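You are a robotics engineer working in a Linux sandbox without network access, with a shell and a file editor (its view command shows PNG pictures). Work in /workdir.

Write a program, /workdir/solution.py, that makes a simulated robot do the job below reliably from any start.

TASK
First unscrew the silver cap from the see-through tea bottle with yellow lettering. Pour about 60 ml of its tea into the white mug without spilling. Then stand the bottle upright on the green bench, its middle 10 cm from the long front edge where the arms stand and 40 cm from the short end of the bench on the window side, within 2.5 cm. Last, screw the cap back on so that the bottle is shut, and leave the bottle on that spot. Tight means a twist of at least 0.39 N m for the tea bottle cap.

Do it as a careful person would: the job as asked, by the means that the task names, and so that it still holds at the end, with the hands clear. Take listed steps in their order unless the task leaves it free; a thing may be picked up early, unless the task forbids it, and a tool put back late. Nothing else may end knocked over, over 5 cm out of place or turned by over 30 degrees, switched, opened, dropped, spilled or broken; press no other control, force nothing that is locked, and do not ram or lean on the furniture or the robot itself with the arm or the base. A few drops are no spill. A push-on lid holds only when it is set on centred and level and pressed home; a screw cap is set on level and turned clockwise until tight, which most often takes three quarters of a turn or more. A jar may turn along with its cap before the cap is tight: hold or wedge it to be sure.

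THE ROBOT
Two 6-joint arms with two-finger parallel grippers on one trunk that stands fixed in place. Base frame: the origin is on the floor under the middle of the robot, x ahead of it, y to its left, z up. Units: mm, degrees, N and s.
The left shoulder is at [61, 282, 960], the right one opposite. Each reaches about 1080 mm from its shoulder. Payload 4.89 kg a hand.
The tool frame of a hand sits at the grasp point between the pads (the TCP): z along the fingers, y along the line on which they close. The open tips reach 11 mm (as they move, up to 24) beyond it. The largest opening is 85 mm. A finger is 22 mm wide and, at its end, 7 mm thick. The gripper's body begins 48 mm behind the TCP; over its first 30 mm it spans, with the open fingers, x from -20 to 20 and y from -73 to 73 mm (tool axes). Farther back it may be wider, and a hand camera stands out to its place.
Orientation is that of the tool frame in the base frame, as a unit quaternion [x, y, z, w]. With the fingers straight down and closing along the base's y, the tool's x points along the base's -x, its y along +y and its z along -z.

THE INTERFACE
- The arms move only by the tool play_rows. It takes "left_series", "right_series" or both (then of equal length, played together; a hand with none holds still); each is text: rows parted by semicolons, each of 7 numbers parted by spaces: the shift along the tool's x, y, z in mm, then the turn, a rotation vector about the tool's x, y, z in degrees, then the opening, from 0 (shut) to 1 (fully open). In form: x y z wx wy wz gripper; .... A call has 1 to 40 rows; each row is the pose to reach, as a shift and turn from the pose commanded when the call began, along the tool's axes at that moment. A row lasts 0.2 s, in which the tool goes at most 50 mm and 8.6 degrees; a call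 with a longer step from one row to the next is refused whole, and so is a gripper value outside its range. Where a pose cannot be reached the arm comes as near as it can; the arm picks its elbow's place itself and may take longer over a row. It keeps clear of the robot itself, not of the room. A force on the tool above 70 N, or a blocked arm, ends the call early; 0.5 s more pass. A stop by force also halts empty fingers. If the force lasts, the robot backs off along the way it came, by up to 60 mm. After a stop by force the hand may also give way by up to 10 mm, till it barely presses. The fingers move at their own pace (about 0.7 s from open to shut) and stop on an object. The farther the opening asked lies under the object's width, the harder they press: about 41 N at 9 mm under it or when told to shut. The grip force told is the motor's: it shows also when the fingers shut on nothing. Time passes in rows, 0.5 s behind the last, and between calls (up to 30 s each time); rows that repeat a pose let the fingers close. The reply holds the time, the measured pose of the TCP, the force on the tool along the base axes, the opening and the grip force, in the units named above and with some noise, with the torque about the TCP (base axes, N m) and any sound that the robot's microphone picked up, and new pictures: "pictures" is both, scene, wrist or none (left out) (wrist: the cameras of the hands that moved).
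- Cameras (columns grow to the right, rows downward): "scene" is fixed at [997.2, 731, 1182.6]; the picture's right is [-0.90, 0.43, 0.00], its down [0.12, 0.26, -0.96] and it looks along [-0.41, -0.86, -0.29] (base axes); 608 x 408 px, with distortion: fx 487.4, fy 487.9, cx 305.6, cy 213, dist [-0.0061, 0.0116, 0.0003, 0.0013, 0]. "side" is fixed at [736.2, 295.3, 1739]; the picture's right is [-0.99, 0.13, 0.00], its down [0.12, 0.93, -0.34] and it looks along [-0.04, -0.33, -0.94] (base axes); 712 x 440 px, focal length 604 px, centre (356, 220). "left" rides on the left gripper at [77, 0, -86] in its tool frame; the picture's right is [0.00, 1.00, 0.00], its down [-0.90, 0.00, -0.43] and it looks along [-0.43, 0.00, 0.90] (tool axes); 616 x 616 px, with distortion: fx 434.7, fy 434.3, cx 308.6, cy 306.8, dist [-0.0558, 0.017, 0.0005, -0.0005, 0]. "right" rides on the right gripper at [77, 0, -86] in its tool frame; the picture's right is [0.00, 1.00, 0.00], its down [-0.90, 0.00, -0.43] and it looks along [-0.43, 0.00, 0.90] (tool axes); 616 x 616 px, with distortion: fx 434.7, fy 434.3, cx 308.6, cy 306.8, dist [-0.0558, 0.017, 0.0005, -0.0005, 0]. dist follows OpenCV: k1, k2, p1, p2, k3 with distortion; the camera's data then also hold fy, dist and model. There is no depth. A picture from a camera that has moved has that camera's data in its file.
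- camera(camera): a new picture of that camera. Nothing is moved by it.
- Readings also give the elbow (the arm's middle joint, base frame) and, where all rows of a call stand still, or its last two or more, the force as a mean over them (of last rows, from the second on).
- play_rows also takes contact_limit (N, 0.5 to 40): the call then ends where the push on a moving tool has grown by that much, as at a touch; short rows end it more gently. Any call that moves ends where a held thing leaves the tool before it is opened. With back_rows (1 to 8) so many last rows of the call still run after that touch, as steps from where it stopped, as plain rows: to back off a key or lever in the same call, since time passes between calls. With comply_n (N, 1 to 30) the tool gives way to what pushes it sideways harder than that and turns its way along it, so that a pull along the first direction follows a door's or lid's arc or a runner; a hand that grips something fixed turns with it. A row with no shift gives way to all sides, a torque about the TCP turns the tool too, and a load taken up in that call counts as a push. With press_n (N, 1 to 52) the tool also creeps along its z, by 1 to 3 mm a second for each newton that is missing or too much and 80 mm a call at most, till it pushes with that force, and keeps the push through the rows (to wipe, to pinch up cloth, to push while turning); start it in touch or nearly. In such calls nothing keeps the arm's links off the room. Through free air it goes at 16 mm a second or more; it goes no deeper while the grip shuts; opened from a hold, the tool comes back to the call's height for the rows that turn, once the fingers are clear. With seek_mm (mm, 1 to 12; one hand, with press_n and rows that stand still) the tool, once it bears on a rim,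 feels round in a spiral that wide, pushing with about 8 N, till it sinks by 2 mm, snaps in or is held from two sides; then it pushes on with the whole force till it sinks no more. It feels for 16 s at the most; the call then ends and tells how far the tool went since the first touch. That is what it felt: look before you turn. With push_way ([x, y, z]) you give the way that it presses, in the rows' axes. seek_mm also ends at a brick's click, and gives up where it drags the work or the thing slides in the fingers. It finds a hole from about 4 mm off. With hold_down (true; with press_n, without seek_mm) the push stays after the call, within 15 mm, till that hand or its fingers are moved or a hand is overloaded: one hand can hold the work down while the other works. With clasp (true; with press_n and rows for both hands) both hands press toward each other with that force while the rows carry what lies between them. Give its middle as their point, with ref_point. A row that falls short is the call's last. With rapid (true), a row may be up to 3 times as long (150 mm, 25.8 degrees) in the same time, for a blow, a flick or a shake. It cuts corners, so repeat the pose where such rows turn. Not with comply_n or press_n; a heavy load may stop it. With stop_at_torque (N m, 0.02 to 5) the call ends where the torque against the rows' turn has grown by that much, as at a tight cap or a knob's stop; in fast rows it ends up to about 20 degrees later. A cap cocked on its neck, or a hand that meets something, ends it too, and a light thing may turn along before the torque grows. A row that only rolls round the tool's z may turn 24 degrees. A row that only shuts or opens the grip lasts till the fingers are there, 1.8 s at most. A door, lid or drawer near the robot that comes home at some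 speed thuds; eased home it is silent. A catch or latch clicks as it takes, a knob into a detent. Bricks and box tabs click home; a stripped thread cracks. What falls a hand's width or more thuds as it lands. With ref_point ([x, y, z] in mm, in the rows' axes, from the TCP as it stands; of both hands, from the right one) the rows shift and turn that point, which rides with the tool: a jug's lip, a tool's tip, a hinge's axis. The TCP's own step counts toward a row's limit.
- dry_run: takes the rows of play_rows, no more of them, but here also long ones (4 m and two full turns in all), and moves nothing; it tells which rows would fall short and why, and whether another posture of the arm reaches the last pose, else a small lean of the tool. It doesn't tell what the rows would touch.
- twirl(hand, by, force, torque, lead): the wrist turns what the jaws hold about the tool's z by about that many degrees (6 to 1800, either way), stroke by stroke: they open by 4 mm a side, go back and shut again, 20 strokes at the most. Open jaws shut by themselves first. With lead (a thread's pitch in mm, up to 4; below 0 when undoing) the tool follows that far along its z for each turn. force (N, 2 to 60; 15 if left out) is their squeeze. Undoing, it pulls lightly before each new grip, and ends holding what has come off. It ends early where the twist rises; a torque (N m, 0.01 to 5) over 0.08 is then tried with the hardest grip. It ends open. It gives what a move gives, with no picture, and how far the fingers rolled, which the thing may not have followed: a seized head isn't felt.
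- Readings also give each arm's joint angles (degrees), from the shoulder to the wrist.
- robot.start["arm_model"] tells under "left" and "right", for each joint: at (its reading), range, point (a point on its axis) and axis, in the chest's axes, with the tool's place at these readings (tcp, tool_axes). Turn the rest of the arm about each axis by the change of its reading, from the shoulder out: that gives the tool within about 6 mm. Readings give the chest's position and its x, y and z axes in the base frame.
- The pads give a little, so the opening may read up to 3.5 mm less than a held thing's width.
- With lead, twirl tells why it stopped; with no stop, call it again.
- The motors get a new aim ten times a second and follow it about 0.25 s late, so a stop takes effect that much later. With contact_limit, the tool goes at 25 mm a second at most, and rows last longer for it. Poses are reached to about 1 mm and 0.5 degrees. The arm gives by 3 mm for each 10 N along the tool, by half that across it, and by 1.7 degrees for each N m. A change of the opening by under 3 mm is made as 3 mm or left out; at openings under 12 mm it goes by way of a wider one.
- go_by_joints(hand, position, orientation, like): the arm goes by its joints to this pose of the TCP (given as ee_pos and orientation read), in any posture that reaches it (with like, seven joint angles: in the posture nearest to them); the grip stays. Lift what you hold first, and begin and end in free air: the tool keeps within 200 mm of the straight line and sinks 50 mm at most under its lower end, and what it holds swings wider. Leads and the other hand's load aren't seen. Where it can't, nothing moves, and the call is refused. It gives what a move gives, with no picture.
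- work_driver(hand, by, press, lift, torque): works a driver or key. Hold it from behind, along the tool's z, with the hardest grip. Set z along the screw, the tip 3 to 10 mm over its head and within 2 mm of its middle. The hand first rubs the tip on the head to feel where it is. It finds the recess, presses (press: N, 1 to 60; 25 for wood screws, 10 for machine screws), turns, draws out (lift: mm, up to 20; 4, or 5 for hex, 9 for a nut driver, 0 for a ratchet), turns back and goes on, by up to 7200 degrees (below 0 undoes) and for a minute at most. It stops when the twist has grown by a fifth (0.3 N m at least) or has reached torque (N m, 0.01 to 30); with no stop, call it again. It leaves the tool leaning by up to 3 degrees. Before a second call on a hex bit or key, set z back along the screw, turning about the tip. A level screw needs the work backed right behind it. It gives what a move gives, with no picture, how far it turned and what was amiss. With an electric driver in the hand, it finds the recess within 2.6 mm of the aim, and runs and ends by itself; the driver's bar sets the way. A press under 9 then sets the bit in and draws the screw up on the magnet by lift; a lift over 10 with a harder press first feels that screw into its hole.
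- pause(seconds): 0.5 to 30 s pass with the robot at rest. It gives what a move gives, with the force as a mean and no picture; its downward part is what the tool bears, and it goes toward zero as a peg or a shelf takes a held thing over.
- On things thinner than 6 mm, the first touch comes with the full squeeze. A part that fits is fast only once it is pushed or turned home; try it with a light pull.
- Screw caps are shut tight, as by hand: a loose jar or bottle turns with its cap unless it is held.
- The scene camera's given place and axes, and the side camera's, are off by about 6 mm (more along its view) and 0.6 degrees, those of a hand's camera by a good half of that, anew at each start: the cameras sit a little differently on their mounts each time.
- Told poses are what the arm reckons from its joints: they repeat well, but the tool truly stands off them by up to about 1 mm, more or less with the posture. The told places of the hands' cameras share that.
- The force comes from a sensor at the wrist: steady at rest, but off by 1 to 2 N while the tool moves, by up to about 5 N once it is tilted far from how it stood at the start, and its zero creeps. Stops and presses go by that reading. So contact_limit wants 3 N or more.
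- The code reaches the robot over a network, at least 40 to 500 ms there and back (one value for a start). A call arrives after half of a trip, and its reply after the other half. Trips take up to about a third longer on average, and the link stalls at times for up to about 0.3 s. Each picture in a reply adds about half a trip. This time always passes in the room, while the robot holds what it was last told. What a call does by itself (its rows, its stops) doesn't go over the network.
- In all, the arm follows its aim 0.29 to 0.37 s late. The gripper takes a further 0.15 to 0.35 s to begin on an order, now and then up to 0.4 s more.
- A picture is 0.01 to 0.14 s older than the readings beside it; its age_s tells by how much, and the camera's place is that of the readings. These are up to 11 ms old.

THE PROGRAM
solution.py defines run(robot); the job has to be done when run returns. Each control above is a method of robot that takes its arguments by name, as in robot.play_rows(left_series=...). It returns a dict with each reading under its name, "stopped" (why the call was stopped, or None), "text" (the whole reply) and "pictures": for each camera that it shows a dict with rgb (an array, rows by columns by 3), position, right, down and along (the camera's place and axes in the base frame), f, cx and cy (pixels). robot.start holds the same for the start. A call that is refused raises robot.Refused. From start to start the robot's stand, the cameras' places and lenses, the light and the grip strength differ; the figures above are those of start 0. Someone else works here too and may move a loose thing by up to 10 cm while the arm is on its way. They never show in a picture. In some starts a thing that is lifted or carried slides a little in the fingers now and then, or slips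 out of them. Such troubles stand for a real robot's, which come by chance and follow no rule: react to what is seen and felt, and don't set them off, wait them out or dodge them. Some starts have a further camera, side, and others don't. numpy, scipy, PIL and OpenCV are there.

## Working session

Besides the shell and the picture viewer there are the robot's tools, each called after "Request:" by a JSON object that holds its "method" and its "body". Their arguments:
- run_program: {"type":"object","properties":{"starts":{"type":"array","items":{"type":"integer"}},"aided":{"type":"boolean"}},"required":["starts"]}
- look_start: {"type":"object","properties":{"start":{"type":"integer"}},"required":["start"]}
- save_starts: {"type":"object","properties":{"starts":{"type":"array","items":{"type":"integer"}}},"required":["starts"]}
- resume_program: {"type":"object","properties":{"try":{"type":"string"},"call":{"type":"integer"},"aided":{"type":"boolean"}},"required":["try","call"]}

Start 0 reads:
time_s: 0.0
left_ee_pos: [560.7, 288.1, 1154.3]
left_orientation: [0.0, 1.0, 0.0, 0.001]
left_force: [0.0, 0.0, 0.0]
left_torque: [0.0, 0.0, 0.0]
left_gripper_width: 85.0
left_gripper_force: 0.0
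left_joint angles: [-0.3, 1.1, 0.0, 87.3, 88.4, 90.0, -0.3]
left_elbow: [67.9, 412.9, 1384.7]
right_ee_pos: [622.3, -294.3, 1133.1]
right_orientation: [0.0, 1.0, 0.0, 0.0]
right_force: [0.0, 0.0, 0.0]
right_torque: [0.0, 0.0, 0.0]
right_gripper_width: 85.0
right_gripper_force: 0.1
right_joint angles: [-0.8, 9.3, 0.0, 81.3, 90.6, 90.0, -0.8]
right_elbow: [129.1, -414.1, 1379.1]
chest position: [0.0, 0.0, 960.0]
chest axes: [[1.0, -0.0002, 0.0], [0.0002, 1.0, 0.0], [0.0, 0.0, 1.0]]
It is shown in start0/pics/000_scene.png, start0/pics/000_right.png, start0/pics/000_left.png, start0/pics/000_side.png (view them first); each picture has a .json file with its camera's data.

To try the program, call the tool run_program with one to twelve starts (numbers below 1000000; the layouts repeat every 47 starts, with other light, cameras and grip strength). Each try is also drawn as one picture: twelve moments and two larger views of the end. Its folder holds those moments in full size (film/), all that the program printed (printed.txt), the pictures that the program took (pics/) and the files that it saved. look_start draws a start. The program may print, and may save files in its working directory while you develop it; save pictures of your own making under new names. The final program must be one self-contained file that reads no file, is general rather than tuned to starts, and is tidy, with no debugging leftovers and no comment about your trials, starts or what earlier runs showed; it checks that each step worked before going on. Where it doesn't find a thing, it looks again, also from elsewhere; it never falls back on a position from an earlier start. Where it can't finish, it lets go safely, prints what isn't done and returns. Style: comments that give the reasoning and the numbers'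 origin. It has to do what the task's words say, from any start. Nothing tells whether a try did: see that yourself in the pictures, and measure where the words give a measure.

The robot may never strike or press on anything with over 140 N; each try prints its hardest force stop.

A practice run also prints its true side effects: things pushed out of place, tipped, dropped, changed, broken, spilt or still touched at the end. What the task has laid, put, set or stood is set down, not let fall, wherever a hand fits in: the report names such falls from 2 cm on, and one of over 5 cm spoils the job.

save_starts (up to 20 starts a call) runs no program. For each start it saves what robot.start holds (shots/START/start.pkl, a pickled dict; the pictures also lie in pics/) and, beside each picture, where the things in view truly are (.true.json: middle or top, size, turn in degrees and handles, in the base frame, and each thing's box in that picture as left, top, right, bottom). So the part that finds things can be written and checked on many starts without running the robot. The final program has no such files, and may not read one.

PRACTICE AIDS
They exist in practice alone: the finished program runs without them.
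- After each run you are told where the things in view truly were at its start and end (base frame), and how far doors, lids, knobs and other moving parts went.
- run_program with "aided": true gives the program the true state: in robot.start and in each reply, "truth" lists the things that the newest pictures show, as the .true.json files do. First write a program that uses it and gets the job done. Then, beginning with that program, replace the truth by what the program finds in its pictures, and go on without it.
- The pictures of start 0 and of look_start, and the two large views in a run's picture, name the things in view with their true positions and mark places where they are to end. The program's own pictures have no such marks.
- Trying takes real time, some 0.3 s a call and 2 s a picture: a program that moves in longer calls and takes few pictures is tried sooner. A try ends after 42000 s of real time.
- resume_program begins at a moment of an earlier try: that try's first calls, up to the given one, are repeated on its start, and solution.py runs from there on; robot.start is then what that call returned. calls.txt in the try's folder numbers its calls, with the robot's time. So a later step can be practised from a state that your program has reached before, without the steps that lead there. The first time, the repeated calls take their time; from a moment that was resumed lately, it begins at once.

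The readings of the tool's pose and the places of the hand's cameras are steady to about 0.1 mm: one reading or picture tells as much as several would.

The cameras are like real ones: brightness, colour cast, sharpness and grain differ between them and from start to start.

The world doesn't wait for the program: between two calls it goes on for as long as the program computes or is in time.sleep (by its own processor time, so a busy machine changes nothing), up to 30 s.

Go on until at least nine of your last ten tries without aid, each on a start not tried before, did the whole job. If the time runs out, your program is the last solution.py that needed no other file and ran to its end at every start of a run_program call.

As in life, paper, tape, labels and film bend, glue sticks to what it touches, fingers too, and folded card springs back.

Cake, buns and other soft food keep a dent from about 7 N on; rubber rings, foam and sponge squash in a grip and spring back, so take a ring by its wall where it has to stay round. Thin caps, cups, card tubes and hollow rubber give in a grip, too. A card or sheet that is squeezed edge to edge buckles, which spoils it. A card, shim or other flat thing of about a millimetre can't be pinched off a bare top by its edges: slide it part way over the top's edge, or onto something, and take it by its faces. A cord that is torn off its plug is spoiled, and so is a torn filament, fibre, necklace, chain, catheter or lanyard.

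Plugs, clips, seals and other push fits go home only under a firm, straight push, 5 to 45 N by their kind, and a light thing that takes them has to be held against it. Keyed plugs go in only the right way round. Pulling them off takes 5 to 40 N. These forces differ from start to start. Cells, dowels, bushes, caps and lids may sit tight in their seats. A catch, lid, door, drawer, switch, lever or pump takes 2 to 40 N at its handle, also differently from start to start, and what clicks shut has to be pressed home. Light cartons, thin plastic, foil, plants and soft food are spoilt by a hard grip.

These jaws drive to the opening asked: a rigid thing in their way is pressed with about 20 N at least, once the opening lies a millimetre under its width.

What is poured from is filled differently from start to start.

```bash
cd /workdir; ls -laR . | head -50; cat start0/pics/*.json; nproc; free -g; python3 -c "import cv2, scipy, numpy; print(cv2.__version__, scipy.__version__, numpy.__version__)"
```

```text
.:
total 16
drwxr-xr-x  4 agent agent 4096 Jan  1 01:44 .
drwxr-xr-x 22 root  root  4096 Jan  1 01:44 ..
drwxr-xr-x  2 agent agent 4096 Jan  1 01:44 pics
drwxr-xr-x  3 agent agent 4096 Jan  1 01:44 start0

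./pics:
total 8
drwxr-xr-x 2 agent agent 4096 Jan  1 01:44 .
drwxr-xr-x 4 agent agent 4096 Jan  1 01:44 ..

./start0:
total 12
drwxr-xr-x 3 agent agent 4096 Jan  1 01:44 .
drwxr-xr-x 4 agent agent 4096 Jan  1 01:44 ..
drwxr-xr-x 2 agent agent 4096 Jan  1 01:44 pics

./start0/pics:
total 1596
drwxr-xr-x 2 agent agent   4096 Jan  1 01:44 .
drwxr-xr-x 3 agent agent   4096 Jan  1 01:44 ..
-rw-r--r-- 1 agent agent    271 Jan  1  1970 000_left.json
-rw-r--r-- 1 agent agent 451845 Jan  1  1970 000_left.png
-rw-r--r-- 1 agent agent    274 Jan  1  1970 000_right.json
-rw-r--r-- 1 agent agent 385708 Jan  1  1970 000_right.png
-rw-r--r-- 1 agent agent    273 Jan  1  1970 000_scene.json
-rw-r--r-- 1 agent agent 344230 Jan  1  1970 000_scene.png
-rw-r--r-- 1 agent agent    195 Jan  1  1970 000_side.json
-rw-r--r-- 1 agent agent 414910 Jan  1  1970 000_side.png
{"position": [484.6, 287.1, 1240.2], "right": [-0.0004, 1.0, -0.0009], "down": [0.902, 0.0008, 0.4317], "along": [0.4317, -0.0007, -0.902], "f": 434.7, "cx": 308.6, "cy": 306.8, "fy": 434.3, "dist": [-0.0558, 0.017, 0.0005, -0.0005, 0], "model": "radial", "age_s": 0.056}{"position": [545.0, -294.9, 1218.7], "right": [-0.0004, 1.0, -0.0005], "down": [0.9025, 0.0006, 0.4306], "along": [0.4306, -0.0003, -0.9025], "f": 434.7, "cx": 308.6, "cy": 306.8, "fy": 434.3, "dist": [-0.0558, 0.017, 0.0005, -0.0005, 0], "model": "radial", "age_s": 0.048}{"position": [997.2, 731.0, 1182.6], "right": [-0.9041, 0.4274, 0.0], "down": [0.1243, 0.2629, -0.9568], "along": [-0.4089, -0.865, -0.2908], "f": 487.4, "cx": 305.6, "cy": 213.0, "fy": 487.9, "dist": [-0.0061, 0.0116, 0.0003, 0.0013, 0], "model": "radial", "age_s": 0.033}{"position": [736.2, 295.3, 1739.0], "right": [-0.9914, 0.1307, 0.0], "down": [0.1231, 0.9333, -0.3374], "along": [-0.0441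, -0.3345, -0.9414], "f": 604.4, "cx": 356.0, "cy": 220.0, "age_s": 0.03}2
               total        used        free      shared  buff/cache   available
Mem:               3           0           3           0           0           3
Swap:              0           0           0
4.12.0 1.16.1 2.3.5
```

View /workdir/start0/pics/000_scene.png

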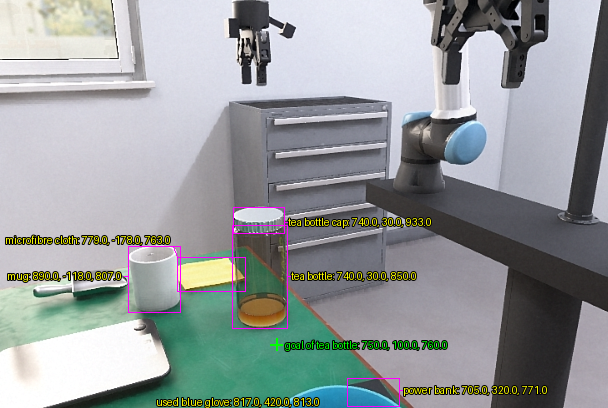

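View /workdir/start0/pics/000_right.png

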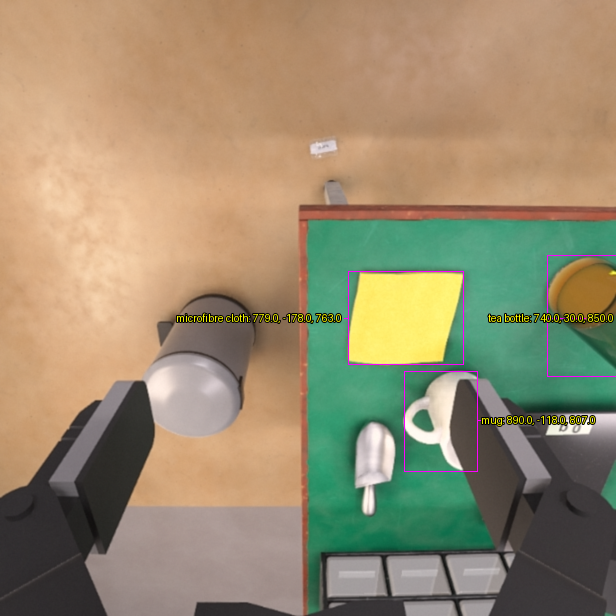

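View /workdir/start0/pics/000_left.png

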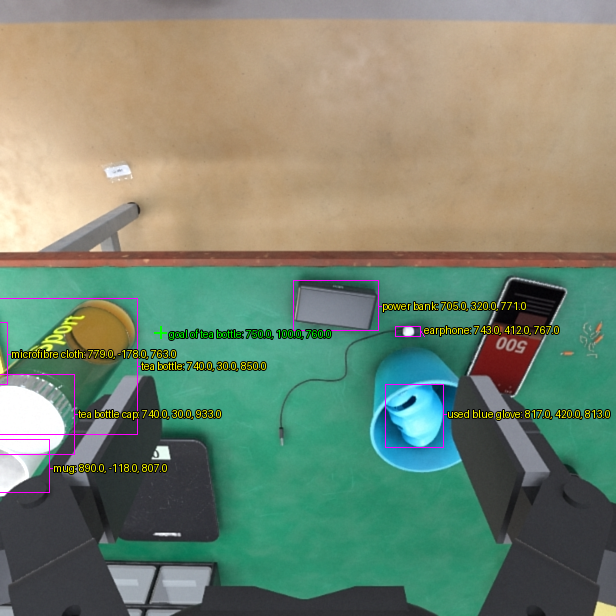

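View /workdir/start0/pics/000_side.png

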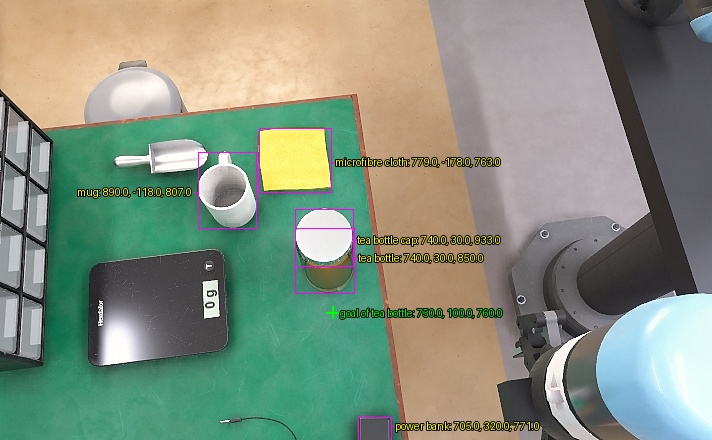

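Request:
{"method": "save_starts", "body": {"starts": [0,1,2,3,4,5,6,7,8,9,10,11,12,13,14,15,16,17,18,19]}}

```text
shots/0: start.pkl, pics/000_scene.true.json, pics/000_right.true.json, pics/000_left.true.json, pics/000_side.true.json
shots/1: start.pkl, pics/000_scene.true.json, pics/000_right.true.json, pics/000_left.true.json, pics/000_side.true.json
shots/2: start.pkl, pics/000_scene.true.json, pics/000_right.true.json, pics/000_left.true.json, pics/000_side.true.json
shots/3: start.pkl, pics/000_scene.true.json, pics/000_right.true.json, pics/000_left.true.json, pics/000_side.true.json
shots/4: start.pkl, pics/000_scene.true.json, pics/000_right.true.json, pics/000_left.true.json, pics/000_side.true.json
shots/5: start.pkl, pics/000_scene.true.json, pics/000_right.true.json, pics/000_left.true.json, pics/000_side.true.json
shots/6: start.pkl, pics/000_scene.true.json, pics/000_right.true.json, pics/000_left.true.json, pics/000_side.true.json
shots/7: start.pkl, pics/000_scene.true.json, pics/000_right.true.json, pics/000_left.true.json, pics/000_side.true.json
shots/8: start.pkl, pics/000_scene.true.json, pics/000_right.true.json, pics/000_left.true.json, pics/000_side.true.json
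shots/9: start.pkl, pics/000_scene.true.json, pics/000_right.true.json, pics/000_left.true.json
shots/10: start.pkl, pics/000_scene.true.json, pics/000_right.true.json, pics/000_left.true.json, pics/000_side.true.json
shots/11: start.pkl, pics/000_scene.true.json, pics/000_right.true.json, pics/000_left.true.json, pics/000_side.true.json
shots/12: start.pkl, pics/000_scene.true.json, pics/000_right.true.json, pics/000_left.true.json, pics/000_side.true.json
shots/13: start.pkl, pics/000_scene.true.json, pics/000_right.true.json, pics/000_left.true.json, pics/000_side.true.json
shots/14: start.pkl, pics/000_scene.true.json, pics/000_right.true.json, pics/000_left.true.json, pics/000_side.true.json
shots/15: start.pkl, pics/000_scene.true.json, pics/000_right.true.json, pics/000_left.true.json, pics/000_side.true.json
shots/16: start.pkl, pics/000_scene.true.json, pics/000_right.true.json, pics/000_left.true.json, pics/000_side.true.json
shots/17: start.pkl, pics/000_scene.true.json, pics/000_right.true.json, pics/000_left.true.json, pics/000_side.true.json
shots/18: start.pkl, pics/000_scene.true.json, pics/000_right.true.json, pics/000_left.true.json, pics/000_side.true.json
shots/19: start.pkl, pics/000_scene.true.json, pics/000_right.true.json, pics/000_left.true.json, pics/000_side.true.json
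```

```bash
cd /workdir; ls shots/0 shots/0/pics; cat shots/0/pics/000_side.true.json; echo; cat shots/0/pics/000_left.true.json; echo; python3 -c "
import pickle,pprint
s=pickle.load(open('shots/0/start.pkl','rb'))
for k,v in s.items():
    if k=='pictures':
        for c,p in v.items(): print(c,{a:(b if a!='rgb' else b.shape) for a,b in p.items()})
    else: print(k); pprint.pprint(v,width=200)
"
```

```text
shots/0:
pics
start.pkl

shots/0/pics:
000_left.json
000_left.png
000_left.true.json
000_right.json
000_right.png
000_right.true.json
000_scene.json
000_scene.png
000_scene.true.json
000_side.json
000_side.png
000_side.true.json
{"time_s": 0.0, "things": [{"name": "tea bottle", "centre": [740.0, 30.0, 850.0], "size": [84.0, 84.0, 180.0], "yaw": -90.0, "tilt": 0, "foot_top_z": [760.0, 940.0], "box": [295, 228, 354, 293]}, {"name": "mug", "centre": [890.0, -118.0, 807.0], "size": [116.0, 78.0, 95.0], "yaw": -90.0, "tilt": 0, "foot_top_z": [760.0, 855.0], "handles": [[890.0, -172.0, 815.0]], "box": [198, 152, 256, 228]}, {"name": "right bench end", "top": [780.0, 90.0, 760.0], "size": [280.0, 220.0], "yaw": -90.0}, {"name": "tea bottle cap", "centre": [740.0, 30.0, 933.0], "size": [78.0, 78.0, 18.0], "yaw": -90.0, "tilt": 0, "foot_top_z": [924.0, 942.0], "box": [295, 209, 353, 266]}, {"name": "power bank", "centre": [705.0, 320.0, 771.0], "size": [95.0, 50.0, 22.0], "yaw": -98.0, "tilt": 0, "foot_top_z": [760.0, 782.0], "box": [358, 417, 391, 440]}, {"name": "microfibre cloth", "centre": [779.0, -178.0, 763.0], "corners": [[836.0, -123.0, 763.0], [720.0, -115.0, 765.0], [719.0, -231.0, 765.0], [834.0, -240.0, 763.0]], "top_z": 765.0, "own_corners": [[720.0, -115.0, 765.0], [719.0, -231.0, 765.0], [834.0, -240.0, 763.0], [836.0, -123.0, 763.0]], "lies_open": 1.0, "box":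 [259, 128, 331, 192]}, {"name": "used blue glove", "centre": [817.0, 420.0, 813.0], "corners": [[864.0, 411.0, 828.0], [828.0, 457.0, 800.0], [769.0, 419.0, 811.0], [792.0, 376.0, 827.0]], "top_z": 853.0}, {"name": "earphone", "centre": [743.0, 412.0, 767.0], "size": [28.0, 13.0, 13.0], "yaw": -85.0, "tilt": 1, "foot_top_z": [760.0, 773.0]}]}
{"time_s": 0.0, "things": [{"name": "tea bottle", "centre": [740.0, 30.0, 850.0], "size": [84.0, 84.0, 180.0], "yaw": -90.0, "tilt": 0, "foot_top_z": [760.0, 940.0], "box": [-8, 298, 137, 434]}, {"name": "mug", "centre": [890.0, -118.0, 807.0], "size": [116.0, 78.0, 95.0], "yaw": -90.0, "tilt": 0, "foot_top_z": [760.0, 855.0], "handles": [[890.0, -172.0, 815.0]], "box": [-7, 439, 49, 492]}, {"name": "right bench end", "top": [780.0, 90.0, 760.0], "size": [280.0, 220.0], "yaw": -90.0}, {"name": "tea bottle cap", "centre": [740.0, 30.0, 933.0], "size": [78.0, 78.0, 18.0], "yaw": -90.0, "tilt": 0, "foot_top_z": [924.0, 942.0], "box": [-7, 374, 74, 454]}, {"name": "power bank", "centre": [705.0, 320.0, 771.0], "size": [95.0, 50.0, 22.0], "yaw": -98.0, "tilt": 0, "foot_top_z": [760.0, 782.0], "box": [293, 280, 378, 330]}, {"name": "microfibre cloth", "centre": [779.0, -178.0, 763.0], "corners": [[836.0, -123.0, 763.0], [720.0, -115.0, 765.0], [719.0, -231.0, 765.0], [834.0, -240.0, 763.0]], "top_z": 765.0, "own_corners": [[720.0, -115.0, 765.0], [719.0, -231.0, 765.0], [834.0, -240.0, 763.0], [836.0, -123.0, 763.0]], "lies_open": 1.0, "box": [-8, 322, 7, 383]}, {"name": "used blue glove", "centre": [817.0, 420.0, 813.0], "corners": [[864.0, 411.0, 828.0], [828.0, 457.0, 800.0], [769.0, 419.0, 811.0], [792.0, 376.0, 827.0]], "top_z": 853.0, "box": [385, 384, 443, 447]}, {"name": "earphone", "centre": [743.0, 412.0, 767.0], "size": [28.0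, 13.0, 13.0], "yaw": -85.0, "tilt": 1, "foot_top_z": [760.0, 773.0], "box": [395, 326, 420, 336]}]}
stopped
None
text
('time_s: 0.0\n'
 'left_ee_pos: [560.7, 288.1, 1154.3]\n'
 'left_orientation: [0.0, 1.0, 0.0, 0.001]\n'
 'left_force: [0.0, 0.0, 0.0]\n'
 'left_torque: [0.0, 0.0, 0.0]\n'
 'left_gripper_width: 85.0\n'
 'left_gripper_force: 0.0\n'
 'left_joint angles: [-0.3, 1.1, 0.0, 87.3, 88.4, 90.0, -0.3]\n'
 'left_elbow: [67.9, 412.9, 1384.7]\n'
 'right_ee_pos: [622.3, -294.3, 1133.1]\n'
 'right_orientation: [0.0, 1.0, 0.0, 0.0]\n'
 'right_force: [0.0, 0.0, 0.0]\n'
 'right_torque: [0.0, 0.0, 0.0]\n'
 'right_gripper_width: 85.0\n'
 'right_gripper_force: 0.1\n'
 'right_joint angles: [-0.8, 9.3, 0.0, 81.3, 90.6, 90.0, -0.8]\n'
 'right_elbow: [129.1, -414.1, 1379.1]\n'
 'chest position: [0.0, 0.0, 960.0]\n'
 'chest axes: [[1.0, -0.0002, 0.0], [0.0002, 1.0, 0.0], [0.0, 0.0, 1.0]]')
time_s
0.0
left_ee_pos
[560.7, 288.1, 1154.3]
left_orientation
[0.0, 1.0, 0.0, 0.001]
left_force
[0.0, 0.0, 0.0]
left_torque
[0.0, 0.0, 0.0]
left_gripper_width
85.0
left_gripper_force
0.0
left_joint angles
[-0.3, 1.1, 0.0, 87.3, 88.4, 90.0, -0.3]
left_elbow
[67.9, 412.9, 1384.7]
right_ee_pos
[622.3, -294.3, 1133.1]
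right_orientation
[0.0, 1.0, 0.0, 0.0]
right_force
[0.0, 0.0, 0.0]
right_torque
[0.0, 0.0, 0.0]
right_gripper_width
85.0
right_gripper_force
0.1
right_joint angles
[-0.8, 9.3, 0.0, 81.3, 90.6, 90.0, -0.8]
right_elbow
[129.1, -414.1, 1379.1]
chest position
[0.0, 0.0, 960.0]
chest axes
[[1.0, -0.0002, 0.0], [0.0002, 1.0, 0.0], [0.0, 0.0, 1.0]]
scene {'position': array([ 997.2,  731. , 1182.6]), 'right': array([-0.9041,  0.4274,  0.    ]), 'down': array([ 0.1243,  0.2629, -0.9568]), 'along': array([-0.4089, -0.865 , -0.2908]), 'f': 487.4, 'cx': 305.6, 'cy': 213.0, 'fy': 487.9, 'dist': array([-0.0061,  0.0116,  0.0003,  0.0013,  0.    ]), 'model': 'radial', 'age_s': 0.033, 'rgb': (408, 608, 3)}
right {'position': array([ 545. , -294.9, 1218.7]), 'right': array([-4.e-04,  1.e+00, -5.e-04]), 'down': array([9.025e-01, 6.000e-04, 4.306e-01]), 'along': array([ 4.306e-01, -3.000e-04, -9.025e-01]), 'f': 434.7, 'cx': 308.6, 'cy': 306.8, 'fy': 434.3, 'dist': array([-0.0558,  0.017 ,  0.0005, -0.0005,  0.    ]), 'model': 'radial', 'age_s': 0.048, 'rgb': (616, 616, 3)}
left {'position': array([ 484.6,  287.1, 1240.2]), 'right': array([-4.e-04,  1.e+00, -9.e-04]), 'down': array([9.020e-01, 8.000e-04, 4.317e-01]), 'along': array([ 4.317e-01, -7.000e-04, -9.020e-01]), 'f': 434.7, 'cx': 308.6, 'cy': 306.8, 'fy': 434.3, 'dist': array([-0.0558,  0.017 ,  0.0005, -0.0005,  0.    ]), 'model': 'radial', 'age_s': 0.056, 'rgb': (616, 616, 3)}
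side {'position': array([ 736.2,  295.3, 1739. ]), 'right': array([-0.9914,  0.1307,  0.    ]), 'down': array([ 0.1231,  0.9333, -0.3374]), 'along': array([-0.0441, -0.3345, -0.9414]), 'f': 604.4, 'cx': 356.0, 'cy': 220.0, 'age_s': 0.03, 'rgb': (440, 712, 3)}
arm_model
{'left': {'at': [-0.26, 1.09, 0.0, 87.27, 88.42, 89.96, -0.27],
          'axis': [[0.0, 0.0, -1.0], [-0.0045, 1.0, 0.0], [0.0, 0.0, 0.0], [-0.0045, 1.0, 0.0], [0.0045, -1.0, 0.0], [1.0, 0.0045, 0.001], [-0.001, 0.0006, 1.0]],
          'point': [[60.0, 420.0, 0.0], [60.6, 282.0, 0.0], [60.6, 282.0, 0.0], [68.1, 413.0, 424.9], [460.0, 414.8, 436.1], [460.5, 287.8, 436.1], [560.6, 288.2, 336.2]],
          'range': [[-170.0, 170.0], [-95.0, 112.0], [0.0, 0.0], [2.0, 164.0], [-66.0, 273.0], [-170.0, 170.0], [-175.0, 175.0]],
          'slides': [False, False, False, False, False, False, False],
          'tcp': [560.8, 288.1, 194.2],
          'tool_axes': [[-1.0, 0.0002, -0.001], [0.0002, 1.0, -0.0006], [0.001, -0.0006, -1.0]]},
 'right': {'at': [-0.82, 9.28, 0.0, 81.34, 90.6, 90.01, -0.81],
           'axis': [[0.0, 0.0, 1.0], [0.0143, 0.9999, 0.0], [0.0, 0.0, 0.0], [0.0143, 0.9999, 0.0], [-0.0143, -0.9999, 0.0], [-0.9999, 0.0143, 0.0004], [-0.0004, -0.0001, -1.0]],
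           'point': [[60.0, -420.0, 0.0], [62.0, -282.0, 0.0], [62.0, -282.0, 0.0], [128.6, -414.0, 419.4], [520.6, -419.6, 415.2], [522.4, -292.6, 415.2], [622.3, -294.0, 315.1]],
           'range': [[-170.0, 170.0], [-95.0, 112.0], [0.0, 0.0], [2.0, 164.0], [-66.0, 273.0], [-170.0, 170.0], [-175.0, 175.0]],
           'slides': [False, False, False, False, False, False, False],
           'tcp': [622.3, -294.0, 173.1],
           'tool_axes': [[-1.0, 0.0002, 0.0004], [0.0002, 1.0, -0.0001], [-0.0004, -0.0001, -1.0]]}}
```

Request:
{"method": "save_starts", "body": {"starts": [20,21,22,23,24,25,26,27,28,29,30,31,32,33,34,35,36,37,38,39]}}

```text
shots/20: start.pkl, pics/000_scene.true.json, pics/000_right.true.json, pics/000_left.true.json, pics/000_side.true.json
shots/21: start.pkl, pics/000_scene.true.json, pics/000_right.true.json, pics/000_left.true.json, pics/000_side.true.json
shots/22: start.pkl, pics/000_scene.true.json, pics/000_right.true.json, pics/000_left.true.json, pics/000_side.true.json
shots/23: start.pkl, pics/000_scene.true.json, pics/000_right.true.json, pics/000_left.true.json, pics/000_side.true.json
shots/24: start.pkl, pics/000_scene.true.json, pics/000_right.true.json, pics/000_left.true.json, pics/000_side.true.json
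shots/25: start.pkl, pics/000_scene.true.json, pics/000_right.true.json, pics/000_left.true.json, pics/000_side.true.json
shots/26: start.pkl, pics/000_scene.true.json, pics/000_right.true.json, pics/000_left.true.json, pics/000_side.true.json
shots/27: start.pkl, pics/000_scene.true.json, pics/000_right.true.json, pics/000_left.true.json, pics/000_side.true.json
shots/28: start.pkl, pics/000_scene.true.json, pics/000_right.true.json, pics/000_left.true.json, pics/000_side.true.json
shots/29: start.pkl, pics/000_scene.true.json, pics/000_right.true.json, pics/000_left.true.json, pics/000_side.true.json
shots/30: start.pkl, pics/000_scene.true.json, pics/000_right.true.json, pics/000_left.true.json, pics/000_side.true.json
shots/31: start.pkl, pics/000_scene.true.json, pics/000_right.true.json, pics/000_left.true.json, pics/000_side.true.json
shots/32: start.pkl, pics/000_scene.true.json, pics/000_right.true.json, pics/000_left.true.json, pics/000_side.true.json
shots/33: start.pkl, pics/000_scene.true.json, pics/000_right.true.json, pics/000_left.true.json, pics/000_side.true.json
shots/34: start.pkl, pics/000_scene.true.json, pics/000_right.true.json, pics/000_left.true.json, pics/000_side.true.json
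shots/35: start.pkl, pics/000_scene.true.json, pics/000_right.true.json, pics/000_left.true.json, pics/000_side.true.json
shots/36: start.pkl, pics/000_scene.true.json, pics/000_right.true.json, pics/000_left.true.json, pics/000_side.true.json
shots/37: start.pkl, pics/000_scene.true.json, pics/000_right.true.json, pics/000_left.true.json, pics/000_side.true.json
shots/38: start.pkl, pics/000_scene.true.json, pics/000_right.true.json, pics/000_left.true.json, pics/000_side.true.json
shots/39: start.pkl, pics/000_scene.true.json, pics/000_right.true.json, pics/000_left.true.json, pics/000_side.true.json
```

Request:
{"method": "save_starts", "body": {"starts": [40,41,42,43,44,45,46,47,48,49,50,51,52,53,54,55,56,57,58,59]}}

```text
shots/40: start.pkl, pics/000_scene.true.json, pics/000_right.true.json, pics/000_left.true.json, pics/000_side.true.json
shots/41: start.pkl, pics/000_scene.true.json, pics/000_right.true.json, pics/000_left.true.json, pics/000_side.true.json
shots/42: start.pkl, pics/000_scene.true.json, pics/000_right.true.json, pics/000_left.true.json, pics/000_side.true.json
shots/43: start.pkl, pics/000_scene.true.json, pics/000_right.true.json, pics/000_left.true.json, pics/000_side.true.json
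shots/44: start.pkl, pics/000_scene.true.json, pics/000_right.true.json, pics/000_left.true.json, pics/000_side.true.json
shots/45: start.pkl, pics/000_scene.true.json, pics/000_right.true.json, pics/000_left.true.json, pics/000_side.true.json
shots/46: start.pkl, pics/000_scene.true.json, pics/000_right.true.json, pics/000_left.true.json, pics/000_side.true.json
shots/47: start.pkl, pics/000_scene.true.json, pics/000_right.true.json, pics/000_left.true.json, pics/000_side.true.json
shots/48: start.pkl, pics/000_scene.true.json, pics/000_right.true.json, pics/000_left.true.json, pics/000_side.true.json
shots/49: start.pkl, pics/000_scene.true.json, pics/000_right.true.json, pics/000_left.true.json, pics/000_side.true.json
shots/50: start.pkl, pics/000_scene.true.json, pics/000_right.true.json, pics/000_left.true.json, pics/000_side.true.json
shots/51: start.pkl, pics/000_scene.true.json, pics/000_right.true.json, pics/000_left.true.json, pics/000_side.true.json
shots/52: start.pkl, pics/000_scene.true.json, pics/000_right.true.json, pics/000_left.true.json, pics/000_side.true.json
shots/53: start.pkl, pics/000_scene.true.json, pics/000_right.true.json, pics/000_left.true.json, pics/000_side.true.json
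shots/54: start.pkl, pics/000_scene.true.json, pics/000_right.true.json, pics/000_left.true.json, pics/000_side.true.json
shots/55: start.pkl, pics/000_scene.true.json, pics/000_right.true.json, pics/000_left.true.json, pics/000_side.true.json
shots/56: start.pkl, pics/000_scene.true.json, pics/000_right.true.json, pics/000_left.true.json, pics/000_side.true.json
shots/57: start.pkl, pics/000_scene.true.json, pics/000_right.true.json, pics/000_left.true.json, pics/000_side.true.json
shots/58: start.pkl, pics/000_scene.true.json, pics/000_right.true.json, pics/000_left.true.json, pics/000_side.true.json
shots/59: start.pkl, pics/000_scene.true.json, pics/000_right.true.json, pics/000_left.true.json, pics/000_side.true.json
```

```bash
cd /workdir; cat > tab.py <<'EOF'
import json,glob,pickle,numpy as np
for s in range(60):
    th={}
    for f in glob.glob(f'shots/{s}/pics/*.true.json'):
        for t in json.load(open(f))['things']: th.setdefault(t['name'],t)
    st=pickle.load(open(f'shots/{s}/start.pkl','rb'))
    b=th.get('tea bottle');m=th.get('mug');c=th.get('tea bottle cap');e=th.get('right bench end')
    print(s,'B',b['centre'],b['size'],b['yaw'],'C',c['size'],c['foot_top_z'],'M',m['centre'],m['size'],m['yaw'],'E',e and (e['top'],e['yaw']), list(st['pictures']), [k for k in th if k not in('tea bottle','mug','tea bottle cap','right bench end')])
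EOF
python3 tab.py
```

```text
0 B [740.0, 30.0, 850.0] [84.0, 84.0, 180.0] -90.0 C [78.0, 78.0, 18.0] [924.0, 942.0] M [890.0, -118.0, 807.0] [116.0, 78.0, 95.0] -90.0 E ([780.0, 90.0, 760.0], -90.0) ['scene', 'right', 'left', 'side'] ['power bank', 'microfibre cloth', 'used blue glove', 'earphone']
1 B [690.0, -20.0, 850.0] [84.0, 84.0, 180.0] -90.0 C [78.0, 78.0, 18.0] [924.0, 942.0] M [840.0, -168.0, 807.0] [116.0, 78.0, 95.0] -90.0 E ([730.0, 40.0, 760.0], -90.0) ['scene', 'right', 'left', 'side'] ['power bank', 'used blue glove', 'earphone cord', 'earphone', 'teal scrap pail']
2 B [740.0, 80.0, 850.0] [84.0, 84.0, 180.0] -90.0 C [78.0, 78.0, 18.0] [924.0, 942.0] M [890.0, -68.0, 807.0] [116.0, 78.0, 95.0] -90.0 E ([780.0, 140.0, 760.0], -90.0) ['scene', 'right', 'left', 'side'] ['power bank', 'earphone', 'used blue glove', 'teal scrap pail', 'earphone cord']
3 B [690.0, 30.0, 850.0] [84.0, 84.0, 180.0] -90.0 C [78.0, 78.0, 18.0] [924.0, 942.0] M [840.0, -118.0, 807.0] [116.0, 78.0, 95.0] -90.0 E ([730.0, 90.0, 760.0], -90.0) ['scene', 'right', 'left', 'side'] ['microfibre cloth', 'power bank', 'used blue glove', 'teal scrap pail', 'earphone']
4 B [790.0, 30.0, 850.0] [84.0, 84.0, 180.0] -90.0 C [78.0, 78.0, 18.0] [924.0, 942.0] M [940.0, -118.0, 807.0] [116.0, 78.0, 95.0] -90.0 E ([830.0, 90.0, 760.0], -90.0) ['scene', 'right', 'left', 'side'] ['power bank']
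5 B [740.0, -20.0, 850.0] [84.0, 84.0, 180.0] -90.0 C [78.0, 78.0, 18.0] [924.0, 942.0] M [890.0, -168.0, 807.0] [116.0, 78.0, 95.0] -90.0 E ([780.0, 40.0, 760.0], -90.0) ['scene', 'right', 'left', 'side'] ['power bank', 'microfibre cloth', 'earphone', 'used blue glove', 'earphone cord', 'teal scrap pail']
6 B [740.0, 30.0, 850.0] [84.0, 84.0, 180.0] -90.0 C [78.0, 78.0, 18.0] [924.0, 942.0] M [890.0, -118.0, 807.0] [116.0, 78.0, 95.0] -90.0 E ([780.0, 90.0, 760.0], -90.0) ['scene', 'right', 'left', 'side'] ['microfibre cloth', 'power bank']
7 B [690.0, -20.0, 850.0] [84.0, 84.0, 180.0] -90.0 C [78.0, 78.0, 18.0] [924.0, 942.0] M [840.0, -168.0, 807.0] [116.0, 78.0, 95.0] -90.0 E ([730.0, 40.0, 760.0], -90.0) ['scene', 'right', 'left', 'side'] ['power bank', 'earphone', 'used blue glove', 'teal scrap pail', 'microfibre cloth', 'earphone cord']
8 B [740.0, 80.0, 850.0] [84.0, 84.0, 180.0] -90.0 C [78.0, 78.0, 18.0] [924.0, 942.0] M [890.0, -68.0, 807.0] [116.0, 78.0, 95.0] -90.0 E ([780.0, 140.0, 760.0], -90.0) ['scene', 'right', 'left', 'side'] ['power bank', 'used blue glove', 'earphone', 'teal scrap pail', 'microfibre cloth', 'earphone cord']
9 B [690.0, 30.0, 850.0] [84.0, 84.0, 180.0] -90.0 C [78.0, 78.0, 18.0] [924.0, 942.0] M [840.0, -118.0, 807.0] [116.0, 78.0, 95.0] -90.0 E ([730.0, 90.0, 760.0], -90.0) ['scene', 'right', 'left'] ['power bank', 'used blue glove', 'teal scrap pail', 'earphone', 'earphone cord', 'phone', 'earphone jack']
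10 B [790.0, 30.0, 850.0] [84.0, 84.0, 180.0] -90.0 C [78.0, 78.0, 18.0] [924.0, 942.0] M [940.0, -118.0, 807.0] [116.0, 78.0, 95.0] -90.0 E ([830.0, 90.0, 760.0], -90.0) ['scene', 'right', 'left', 'side'] ['microfibre cloth']
11 B [740.0, -20.0, 850.0] [84.0, 84.0, 180.0] -90.0 C [78.0, 78.0, 18.0] [924.0, 942.0] M [890.0, -168.0, 807.0] [116.0, 78.0, 95.0] -90.0 E ([780.0, 40.0, 760.0], -90.0) ['scene', 'right', 'left', 'side'] ['power bank']
12 B [740.0, 30.0, 850.0] [84.0, 84.0, 180.0] -90.0 C [78.0, 78.0, 18.0] [924.0, 942.0] M [890.0, -118.0, 807.0] [116.0, 78.0, 95.0] -90.0 E ([780.0, 90.0, 760.0], -90.0) ['scene', 'right', 'left', 'side'] ['power bank', 'earphone', 'used blue glove', 'teal scrap pail', 'earphone cord', 'microfibre cloth']
13 B [690.0, -20.0, 850.0] [84.0, 84.0, 180.0] -90.0 C [78.0, 78.0, 18.0] [924.0, 942.0] M [840.0, -168.0, 807.0] [116.0, 78.0, 95.0] -90.0 E ([730.0, 40.0, 760.0], -90.0) ['scene', 'right', 'left', 'side'] ['power bank', 'used blue glove', 'earphone', 'teal scrap pail', 'earphone cord']
14 B [740.0, 80.0, 850.0] [84.0, 84.0, 180.0] -90.0 C [78.0, 78.0, 18.0] [924.0, 942.0] M [890.0, -68.0, 807.0] [116.0, 78.0, 95.0] -90.0 E ([780.0, 140.0, 760.0], -90.0) ['scene', 'right', 'left', 'side'] ['power bank', 'used blue glove', 'teal scrap pail', 'earphone', 'earphone cord', 'microfibre cloth']
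15 B [690.0, 30.0, 850.0] [84.0, 84.0, 180.0] -90.0 C [78.0, 78.0, 18.0] [924.0, 942.0] M [840.0, -118.0, 807.0] [116.0, 78.0, 95.0] -90.0 E ([730.0, 90.0, 760.0], -90.0) ['scene', 'right', 'left', 'side'] ['microfibre cloth', 'power bank']
16 B [790.0, 30.0, 850.0] [84.0, 84.0, 180.0] -90.0 C [78.0, 78.0, 18.0] [924.0, 942.0] M [940.0, -118.0, 807.0] [116.0, 78.0, 95.0] -90.0 E ([830.0, 90.0, 760.0], -90.0) ['scene', 'right', 'left', 'side'] []
17 B [740.0, -20.0, 850.0] [84.0, 84.0, 180.0] -90.0 C [78.0, 78.0, 18.0] [924.0, 942.0] M [890.0, -168.0, 807.0] [116.0, 78.0, 95.0] -90.0 E ([780.0, 40.0, 760.0], -90.0) ['scene', 'right', 'left', 'side'] ['power bank', 'microfibre cloth', 'used blue glove', 'earphone', 'earphone cord', 'teal scrap pail']
18 B [740.0, 30.0, 850.0] [84.0, 84.0, 180.0] -90.0 C [78.0, 78.0, 18.0] [924.0, 942.0] M [890.0, -118.0, 807.0] [116.0, 78.0, 95.0] -90.0 E ([780.0, 90.0, 760.0], -90.0) ['scene', 'right', 'left', 'side'] ['power bank']
19 B [690.0, -20.0, 850.0] [84.0, 84.0, 180.0] -90.0 C [78.0, 78.0, 18.0] [924.0, 942.0] M [840.0, -168.0, 807.0] [116.0, 78.0, 95.0] -90.0 E ([730.0, 40.0, 760.0], -90.0) ['scene', 'right', 'left', 'side'] ['microfibre cloth', 'power bank']
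20 B [740.0, 80.0, 850.0] [84.0, 84.0, 180.0] -90.0 C [78.0, 78.0, 18.0] [924.0, 942.0] M [890.0, -68.0, 807.0] [116.0, 78.0, 95.0] -90.0 E ([780.0, 140.0, 760.0], -90.0) ['scene', 'right', 'left', 'side'] ['power bank', 'used blue glove', 'teal scrap pail', 'earphone', 'earphone cord']
21 B [690.0, 30.0, 850.0] [84.0, 84.0, 180.0] -90.0 C [78.0, 78.0, 18.0] [924.0, 942.0] M [840.0, -118.0, 807.0] [116.0, 78.0, 95.0] -90.0 E ([730.0, 90.0, 760.0], -90.0) ['scene', 'right', 'left', 'side'] ['power bank']
22 B [790.0, 30.0, 850.0] [84.0, 84.0, 180.0] -90.0 C [78.0, 78.0, 18.0] [924.0, 942.0] M [940.0, -118.0, 807.0] [116.0, 78.0, 95.0] -90.0 E ([830.0, 90.0, 760.0], -90.0) ['scene', 'right', 'left', 'side'] ['power bank', 'used blue glove', 'earphone', 'teal scrap pail', 'earphone cord', 'phone']
23 B [740.0, -20.0, 850.0] [84.0, 84.0, 180.0] -90.0 C [78.0, 78.0, 18.0] [924.0, 942.0] M [890.0, -168.0, 807.0] [116.0, 78.0, 95.0] -90.0 E ([780.0, 40.0, 760.0], -90.0) ['scene', 'right', 'left', 'side'] []
24 B [740.0, 30.0, 850.0] [84.0, 84.0, 180.0] -90.0 C [78.0, 78.0, 18.0] [924.0, 942.0] M [890.0, -118.0, 807.0] [116.0, 78.0, 95.0] -90.0 E ([780.0, 90.0, 760.0], -90.0) ['scene', 'right', 'left', 'side'] ['power bank', 'used blue glove', 'teal scrap pail', 'earphone', 'earphone cord']
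25 B [690.0, -20.0, 850.0] [84.0, 84.0, 180.0] -90.0 C [78.0, 78.0, 18.0] [924.0, 942.0] M [840.0, -168.0, 807.0] [116.0, 78.0, 95.0] -90.0 E ([730.0, 40.0, 760.0], -90.0) ['scene', 'right', 'left', 'side'] ['used blue glove', 'teal scrap pail', 'power bank', 'earphone', 'earphone cord', 'phone']
26 B [740.0, 80.0, 850.0] [84.0, 84.0, 180.0] -90.0 C [78.0, 78.0, 18.0] [924.0, 942.0] M [890.0, -68.0, 807.0] [116.0, 78.0, 95.0] -90.0 E ([780.0, 140.0, 760.0], -90.0) ['scene', 'right', 'left', 'side'] ['power bank', 'used blue glove', 'earphone', 'teal scrap pail', 'earphone cord', 'microfibre cloth']
27 B [690.0, 30.0, 850.0] [84.0, 84.0, 180.0] -90.0 C [78.0, 78.0, 18.0] [924.0, 942.0] M [840.0, -118.0, 807.0] [116.0, 78.0, 95.0] -90.0 E ([730.0, 90.0, 760.0], -90.0) ['scene', 'right', 'left', 'side'] ['power bank', 'used blue glove', 'earphone', 'earphone cord', 'teal scrap pail', 'microfibre cloth']
28 B [790.0, 30.0, 850.0] [84.0, 84.0, 180.0] -90.0 C [78.0, 78.0, 18.0] [924.0, 942.0] M [940.0, -118.0, 807.0] [116.0, 78.0, 95.0] -90.0 E ([830.0, 90.0, 760.0], -90.0) ['scene', 'right', 'left', 'side'] ['power bank']
29 B [740.0, -20.0, 850.0] [84.0, 84.0, 180.0] -90.0 C [78.0, 78.0, 18.0] [924.0, 942.0] M [890.0, -168.0, 807.0] [116.0, 78.0, 95.0] -90.0 E ([780.0, 40.0, 760.0], -90.0) ['scene', 'right', 'left', 'side'] ['microfibre cloth', 'power bank']
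30 B [690.0, -20.0, 850.0] [84.0, 84.0, 180.0] -90.0 C [78.0, 78.0, 18.0] [924.0, 942.0] M [840.0, -168.0, 807.0] [116.0, 78.0, 95.0] -90.0 E ([730.0, 40.0, 760.0], -90.0) ['scene', 'right', 'left', 'side'] ['power bank', 'used blue glove', 'earphone cord']
31 B [740.0, 80.0, 850.0] [84.0, 84.0, 180.0] -90.0 C [78.0, 78.0, 18.0] [924.0, 942.0] M [890.0, -68.0, 807.0] [116.0, 78.0, 95.0] -90.0 E ([780.0, 140.0, 760.0], -90.0) ['scene', 'right', 'left', 'side'] ['power bank', 'earphone', 'used blue glove']
32 B [690.0, 30.0, 850.0] [84.0, 84.0, 180.0] -90.0 C [78.0, 78.0, 18.0] [924.0, 942.0] M [840.0, -118.0, 807.0] [116.0, 78.0, 95.0] -90.0 E ([730.0, 90.0, 760.0], -90.0) ['scene', 'right', 'left', 'side'] ['used blue glove', 'teal scrap pail', 'power bank', 'earphone', 'earphone cord', 'microfibre cloth', 'phone', 'earphone jack', 'red lead', 'long wire offcut']
33 B [790.0, 30.0, 850.0] [84.0, 84.0, 180.0] -90.0 C [78.0, 78.0, 18.0] [924.0, 942.0] M [940.0, -118.0, 807.0] [116.0, 78.0, 95.0] -90.0 E ([830.0, 90.0, 760.0], -90.0) ['scene', 'right', 'left', 'side'] ['microfibre cloth']
34 B [740.0, -20.0, 850.0] [84.0, 84.0, 180.0] -90.0 C [78.0, 78.0, 18.0] [924.0, 942.0] M [890.0, -168.0, 807.0] [116.0, 78.0, 95.0] -90.0 E ([780.0, 40.0, 760.0], -90.0) ['scene', 'right', 'left', 'side'] ['microfibre cloth', 'power bank']
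35 B [740.0, 80.0, 850.0] [84.0, 84.0, 180.0] -90.0 C [78.0, 78.0, 18.0] [924.0, 942.0] M [890.0, -68.0, 807.0] [116.0, 78.0, 95.0] -90.0 E ([780.0, 140.0, 760.0], -90.0) ['scene', 'right', 'left', 'side'] ['microfibre cloth']
36 B [690.0, 30.0, 850.0] [84.0, 84.0, 180.0] -90.0 C [78.0, 78.0, 18.0] [924.0, 942.0] M [840.0, -118.0, 807.0] [116.0, 78.0, 95.0] -90.0 E ([730.0, 90.0, 760.0], -90.0) ['scene', 'right', 'left', 'side'] ['microfibre cloth', 'power bank', 'used blue glove', 'teal scrap pail', 'earphone', 'earphone cord']
37 B [790.0, 30.0, 850.0] [84.0, 84.0, 180.0] -90.0 C [78.0, 78.0, 18.0] [924.0, 942.0] M [940.0, -118.0, 807.0] [116.0, 78.0, 95.0] -90.0 E ([830.0, 90.0, 760.0], -90.0) ['scene', 'right', 'left', 'side'] ['power bank', 'earphone', 'used blue glove', 'teal scrap pail', 'earphone cord', 'microfibre cloth']
38 B [740.0, -20.0, 850.0] [84.0, 84.0, 180.0] -90.0 C [78.0, 78.0, 18.0] [924.0, 942.0] M [890.0, -168.0, 807.0] [116.0, 78.0, 95.0] -90.0 E ([780.0, 40.0, 760.0], -90.0) ['scene', 'right', 'left', 'side'] ['power bank', 'used blue glove', 'teal scrap pail', 'earphone', 'earphone cord']
39 B [690.0, 30.0, 850.0] [84.0, 84.0, 180.0] -90.0 C [78.0, 78.0, 18.0] [924.0, 942.0] M [840.0, -118.0, 807.0] [116.0, 78.0, 95.0] -90.0 E ([730.0, 90.0, 760.0], -90.0) ['scene', 'right', 'left', 'side'] ['power bank', 'used blue glove', 'earphone', 'teal scrap pail', 'earphone cord', 'microfibre cloth', 'phone']
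40 B [790.0, 30.0, 850.0] [84.0, 84.0, 180.0] -90.0 C [78.0, 78.0, 18.0] [924.0, 942.0] M [940.0, -118.0, 807.0] [116.0, 78.0, 95.0] -90.0 E ([830.0, 90.0, 760.0], -90.0) ['scene', 'right', 'left', 'side'] ['microfibre cloth']
41 B [740.0, -20.0, 850.0] [84.0, 84.0, 180.0] -90.0 C [78.0, 78.0, 18.0] [924.0, 942.0] M [890.0, -168.0, 807.0] [116.0, 78.0, 95.0] -90.0 E ([780.0, 40.0, 760.0], -90.0) ['scene', 'right', 'left', 'side'] ['power bank', 'earphone', 'used blue glove', 'earphone cord', 'teal scrap pail']
42 B [790.0, 30.0, 850.0] [84.0, 84.0, 180.0] -90.0 C [78.0, 78.0, 18.0] [924.0, 942.0] M [940.0, -118.0, 807.0] [116.0, 78.0, 95.0] -90.0 E ([830.0, 90.0, 760.0], -90.0) ['scene', 'right', 'left', 'side'] ['microfibre cloth', 'power bank']
43 B [740.0, -20.0, 850.0] [84.0, 84.0, 180.0] -90.0 C [78.0, 78.0, 18.0] [924.0, 942.0] M [890.0, -168.0, 807.0] [116.0, 78.0, 95.0] -90.0 E ([780.0, 40.0, 760.0], -90.0) ['scene', 'right', 'left', 'side'] ['power bank', 'used blue glove', 'earphone', 'teal scrap pail', 'earphone cord', 'phone', 'microfibre cloth']
44 B [790.0, 30.0, 850.0] [84.0, 84.0, 180.0] -90.0 C [78.0, 78.0, 18.0] [924.0, 942.0] M [940.0, -118.0, 807.0] [116.0, 78.0, 95.0] -90.0 E ([830.0, 90.0, 760.0], -90.0) ['scene', 'right', 'left', 'side'] ['power bank']
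45 B [740.0, -20.0, 850.0] [84.0, 84.0, 180.0] -90.0 C [78.0, 78.0, 18.0] [924.0, 942.0] M [890.0, -168.0, 807.0] [116.0, 78.0, 95.0] -90.0 E ([780.0, 40.0, 760.0], -90.0) ['scene', 'right', 'left', 'side'] ['power bank']
46 B [740.0, -20.0, 850.0] [84.0, 84.0, 180.0] -90.0 C [78.0, 78.0, 18.0] [924.0, 942.0] M [890.0, -168.0, 807.0] [116.0, 78.0, 95.0] -90.0 E ([780.0, 40.0, 760.0], -90.0) ['scene', 'right', 'left', 'side'] ['power bank']
47 B [740.0, 30.0, 850.0] [84.0, 84.0, 180.0] -90.0 C [78.0, 78.0, 18.0] [924.0, 942.0] M [890.0, -118.0, 807.0] [116.0, 78.0, 95.0] -90.0 E ([780.0, 90.0, 760.0], -90.0) ['scene', 'right', 'left', 'side'] []
48 B [690.0, -20.0, 850.0] [84.0, 84.0, 180.0] -90.0 C [78.0, 78.0, 18.0] [924.0, 942.0] M [840.0, -168.0, 807.0] [116.0, 78.0, 95.0] -90.0 E ([730.0, 40.0, 760.0], -90.0) ['scene', 'right', 'left', 'side'] ['used blue glove', 'power bank', 'teal scrap pail', 'earphone', 'earphone cord', 'phone', 'earphone jack', 'microfibre cloth']
49 B [740.0, 80.0, 850.0] [84.0, 84.0, 180.0] -90.0 C [78.0, 78.0, 18.0] [924.0, 942.0] M [890.0, -68.0, 807.0] [116.0, 78.0, 95.0] -90.0 E ([780.0, 140.0, 760.0], -90.0) ['scene', 'right', 'left', 'side'] ['power bank']
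50 B [690.0, 30.0, 850.0] [84.0, 84.0, 180.0] -90.0 C [78.0, 78.0, 18.0] [924.0, 942.0] M [840.0, -118.0, 807.0] [116.0, 78.0, 95.0] -90.0 E ([730.0, 90.0, 760.0], -90.0) ['scene', 'right', 'left', 'side'] ['microfibre cloth', 'power bank']
51 B [790.0, 30.0, 850.0] [84.0, 84.0, 180.0] -90.0 C [78.0, 78.0, 18.0] [924.0, 942.0] M [940.0, -118.0, 807.0] [116.0, 78.0, 95.0] -90.0 E ([830.0, 90.0, 760.0], -90.0) ['scene', 'right', 'left', 'side'] ['power bank', 'earphone', 'used blue glove', 'teal scrap pail']
52 B [740.0, -20.0, 850.0] [84.0, 84.0, 180.0] -90.0 C [78.0, 78.0, 18.0] [924.0, 942.0] M [890.0, -168.0, 807.0] [116.0, 78.0, 95.0] -90.0 E ([780.0, 40.0, 760.0], -90.0) ['scene', 'right', 'left', 'side'] ['power bank', 'used blue glove', 'teal scrap pail', 'earphone', 'earphone cord', 'microfibre cloth', 'phone']
53 B [740.0, 30.0, 850.0] [84.0, 84.0, 180.0] -90.0 C [78.0, 78.0, 18.0] [924.0, 942.0] M [890.0, -118.0, 807.0] [116.0, 78.0, 95.0] -90.0 E ([780.0, 90.0, 760.0], -90.0) ['scene', 'right', 'left', 'side'] ['power bank', 'earphone', 'used blue glove', 'teal scrap pail', 'earphone cord', 'microfibre cloth']
54 B [690.0, -20.0, 850.0] [84.0, 84.0, 180.0] -90.0 C [78.0, 78.0, 18.0] [924.0, 942.0] M [840.0, -168.0, 807.0] [116.0, 78.0, 95.0] -90.0 E ([730.0, 40.0, 760.0], -90.0) ['scene', 'right', 'left', 'side'] ['microfibre cloth', 'power bank', 'parts scoop']
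55 B [740.0, 80.0, 850.0] [84.0, 84.0, 180.0] -90.0 C [78.0, 78.0, 18.0] [924.0, 942.0] M [890.0, -68.0, 807.0] [116.0, 78.0, 95.0] -90.0 E ([780.0, 140.0, 760.0], -90.0) ['scene', 'right', 'left', 'side'] ['power bank', 'used blue glove', 'teal scrap pail', 'earphone', 'earphone cord']
56 B [690.0, 30.0, 850.0] [84.0, 84.0, 180.0] -90.0 C [78.0, 78.0, 18.0] [924.0, 942.0] M [840.0, -118.0, 807.0] [116.0, 78.0, 95.0] -90.0 E ([730.0, 90.0, 760.0], -90.0) ['scene', 'right', 'left', 'side'] ['power bank']
57 B [790.0, 30.0, 850.0] [84.0, 84.0, 180.0] -90.0 C [78.0, 78.0, 18.0] [924.0, 942.0] M [940.0, -118.0, 807.0] [116.0, 78.0, 95.0] -90.0 E ([830.0, 90.0, 760.0], -90.0) ['scene', 'right', 'left', 'side'] []
58 B [740.0, -20.0, 850.0] [84.0, 84.0, 180.0] -90.0 C [78.0, 78.0, 18.0] [924.0, 942.0] M [890.0, -168.0, 807.0] [116.0, 78.0, 95.0] -90.0 E ([780.0, 40.0, 760.0], -90.0) ['scene', 'right', 'left', 'side'] ['power bank', 'microfibre cloth']
59 B [740.0, 30.0, 850.0] [84.0, 84.0, 180.0] -90.0 C [78.0, 78.0, 18.0] [924.0, 942.0] M [890.0, -118.0, 807.0] [116.0, 78.0, 95.0] -90.0 E ([780.0, 90.0, 760.0], -90.0) ['scene', 'right', 'left', 'side'] ['power bank']
```

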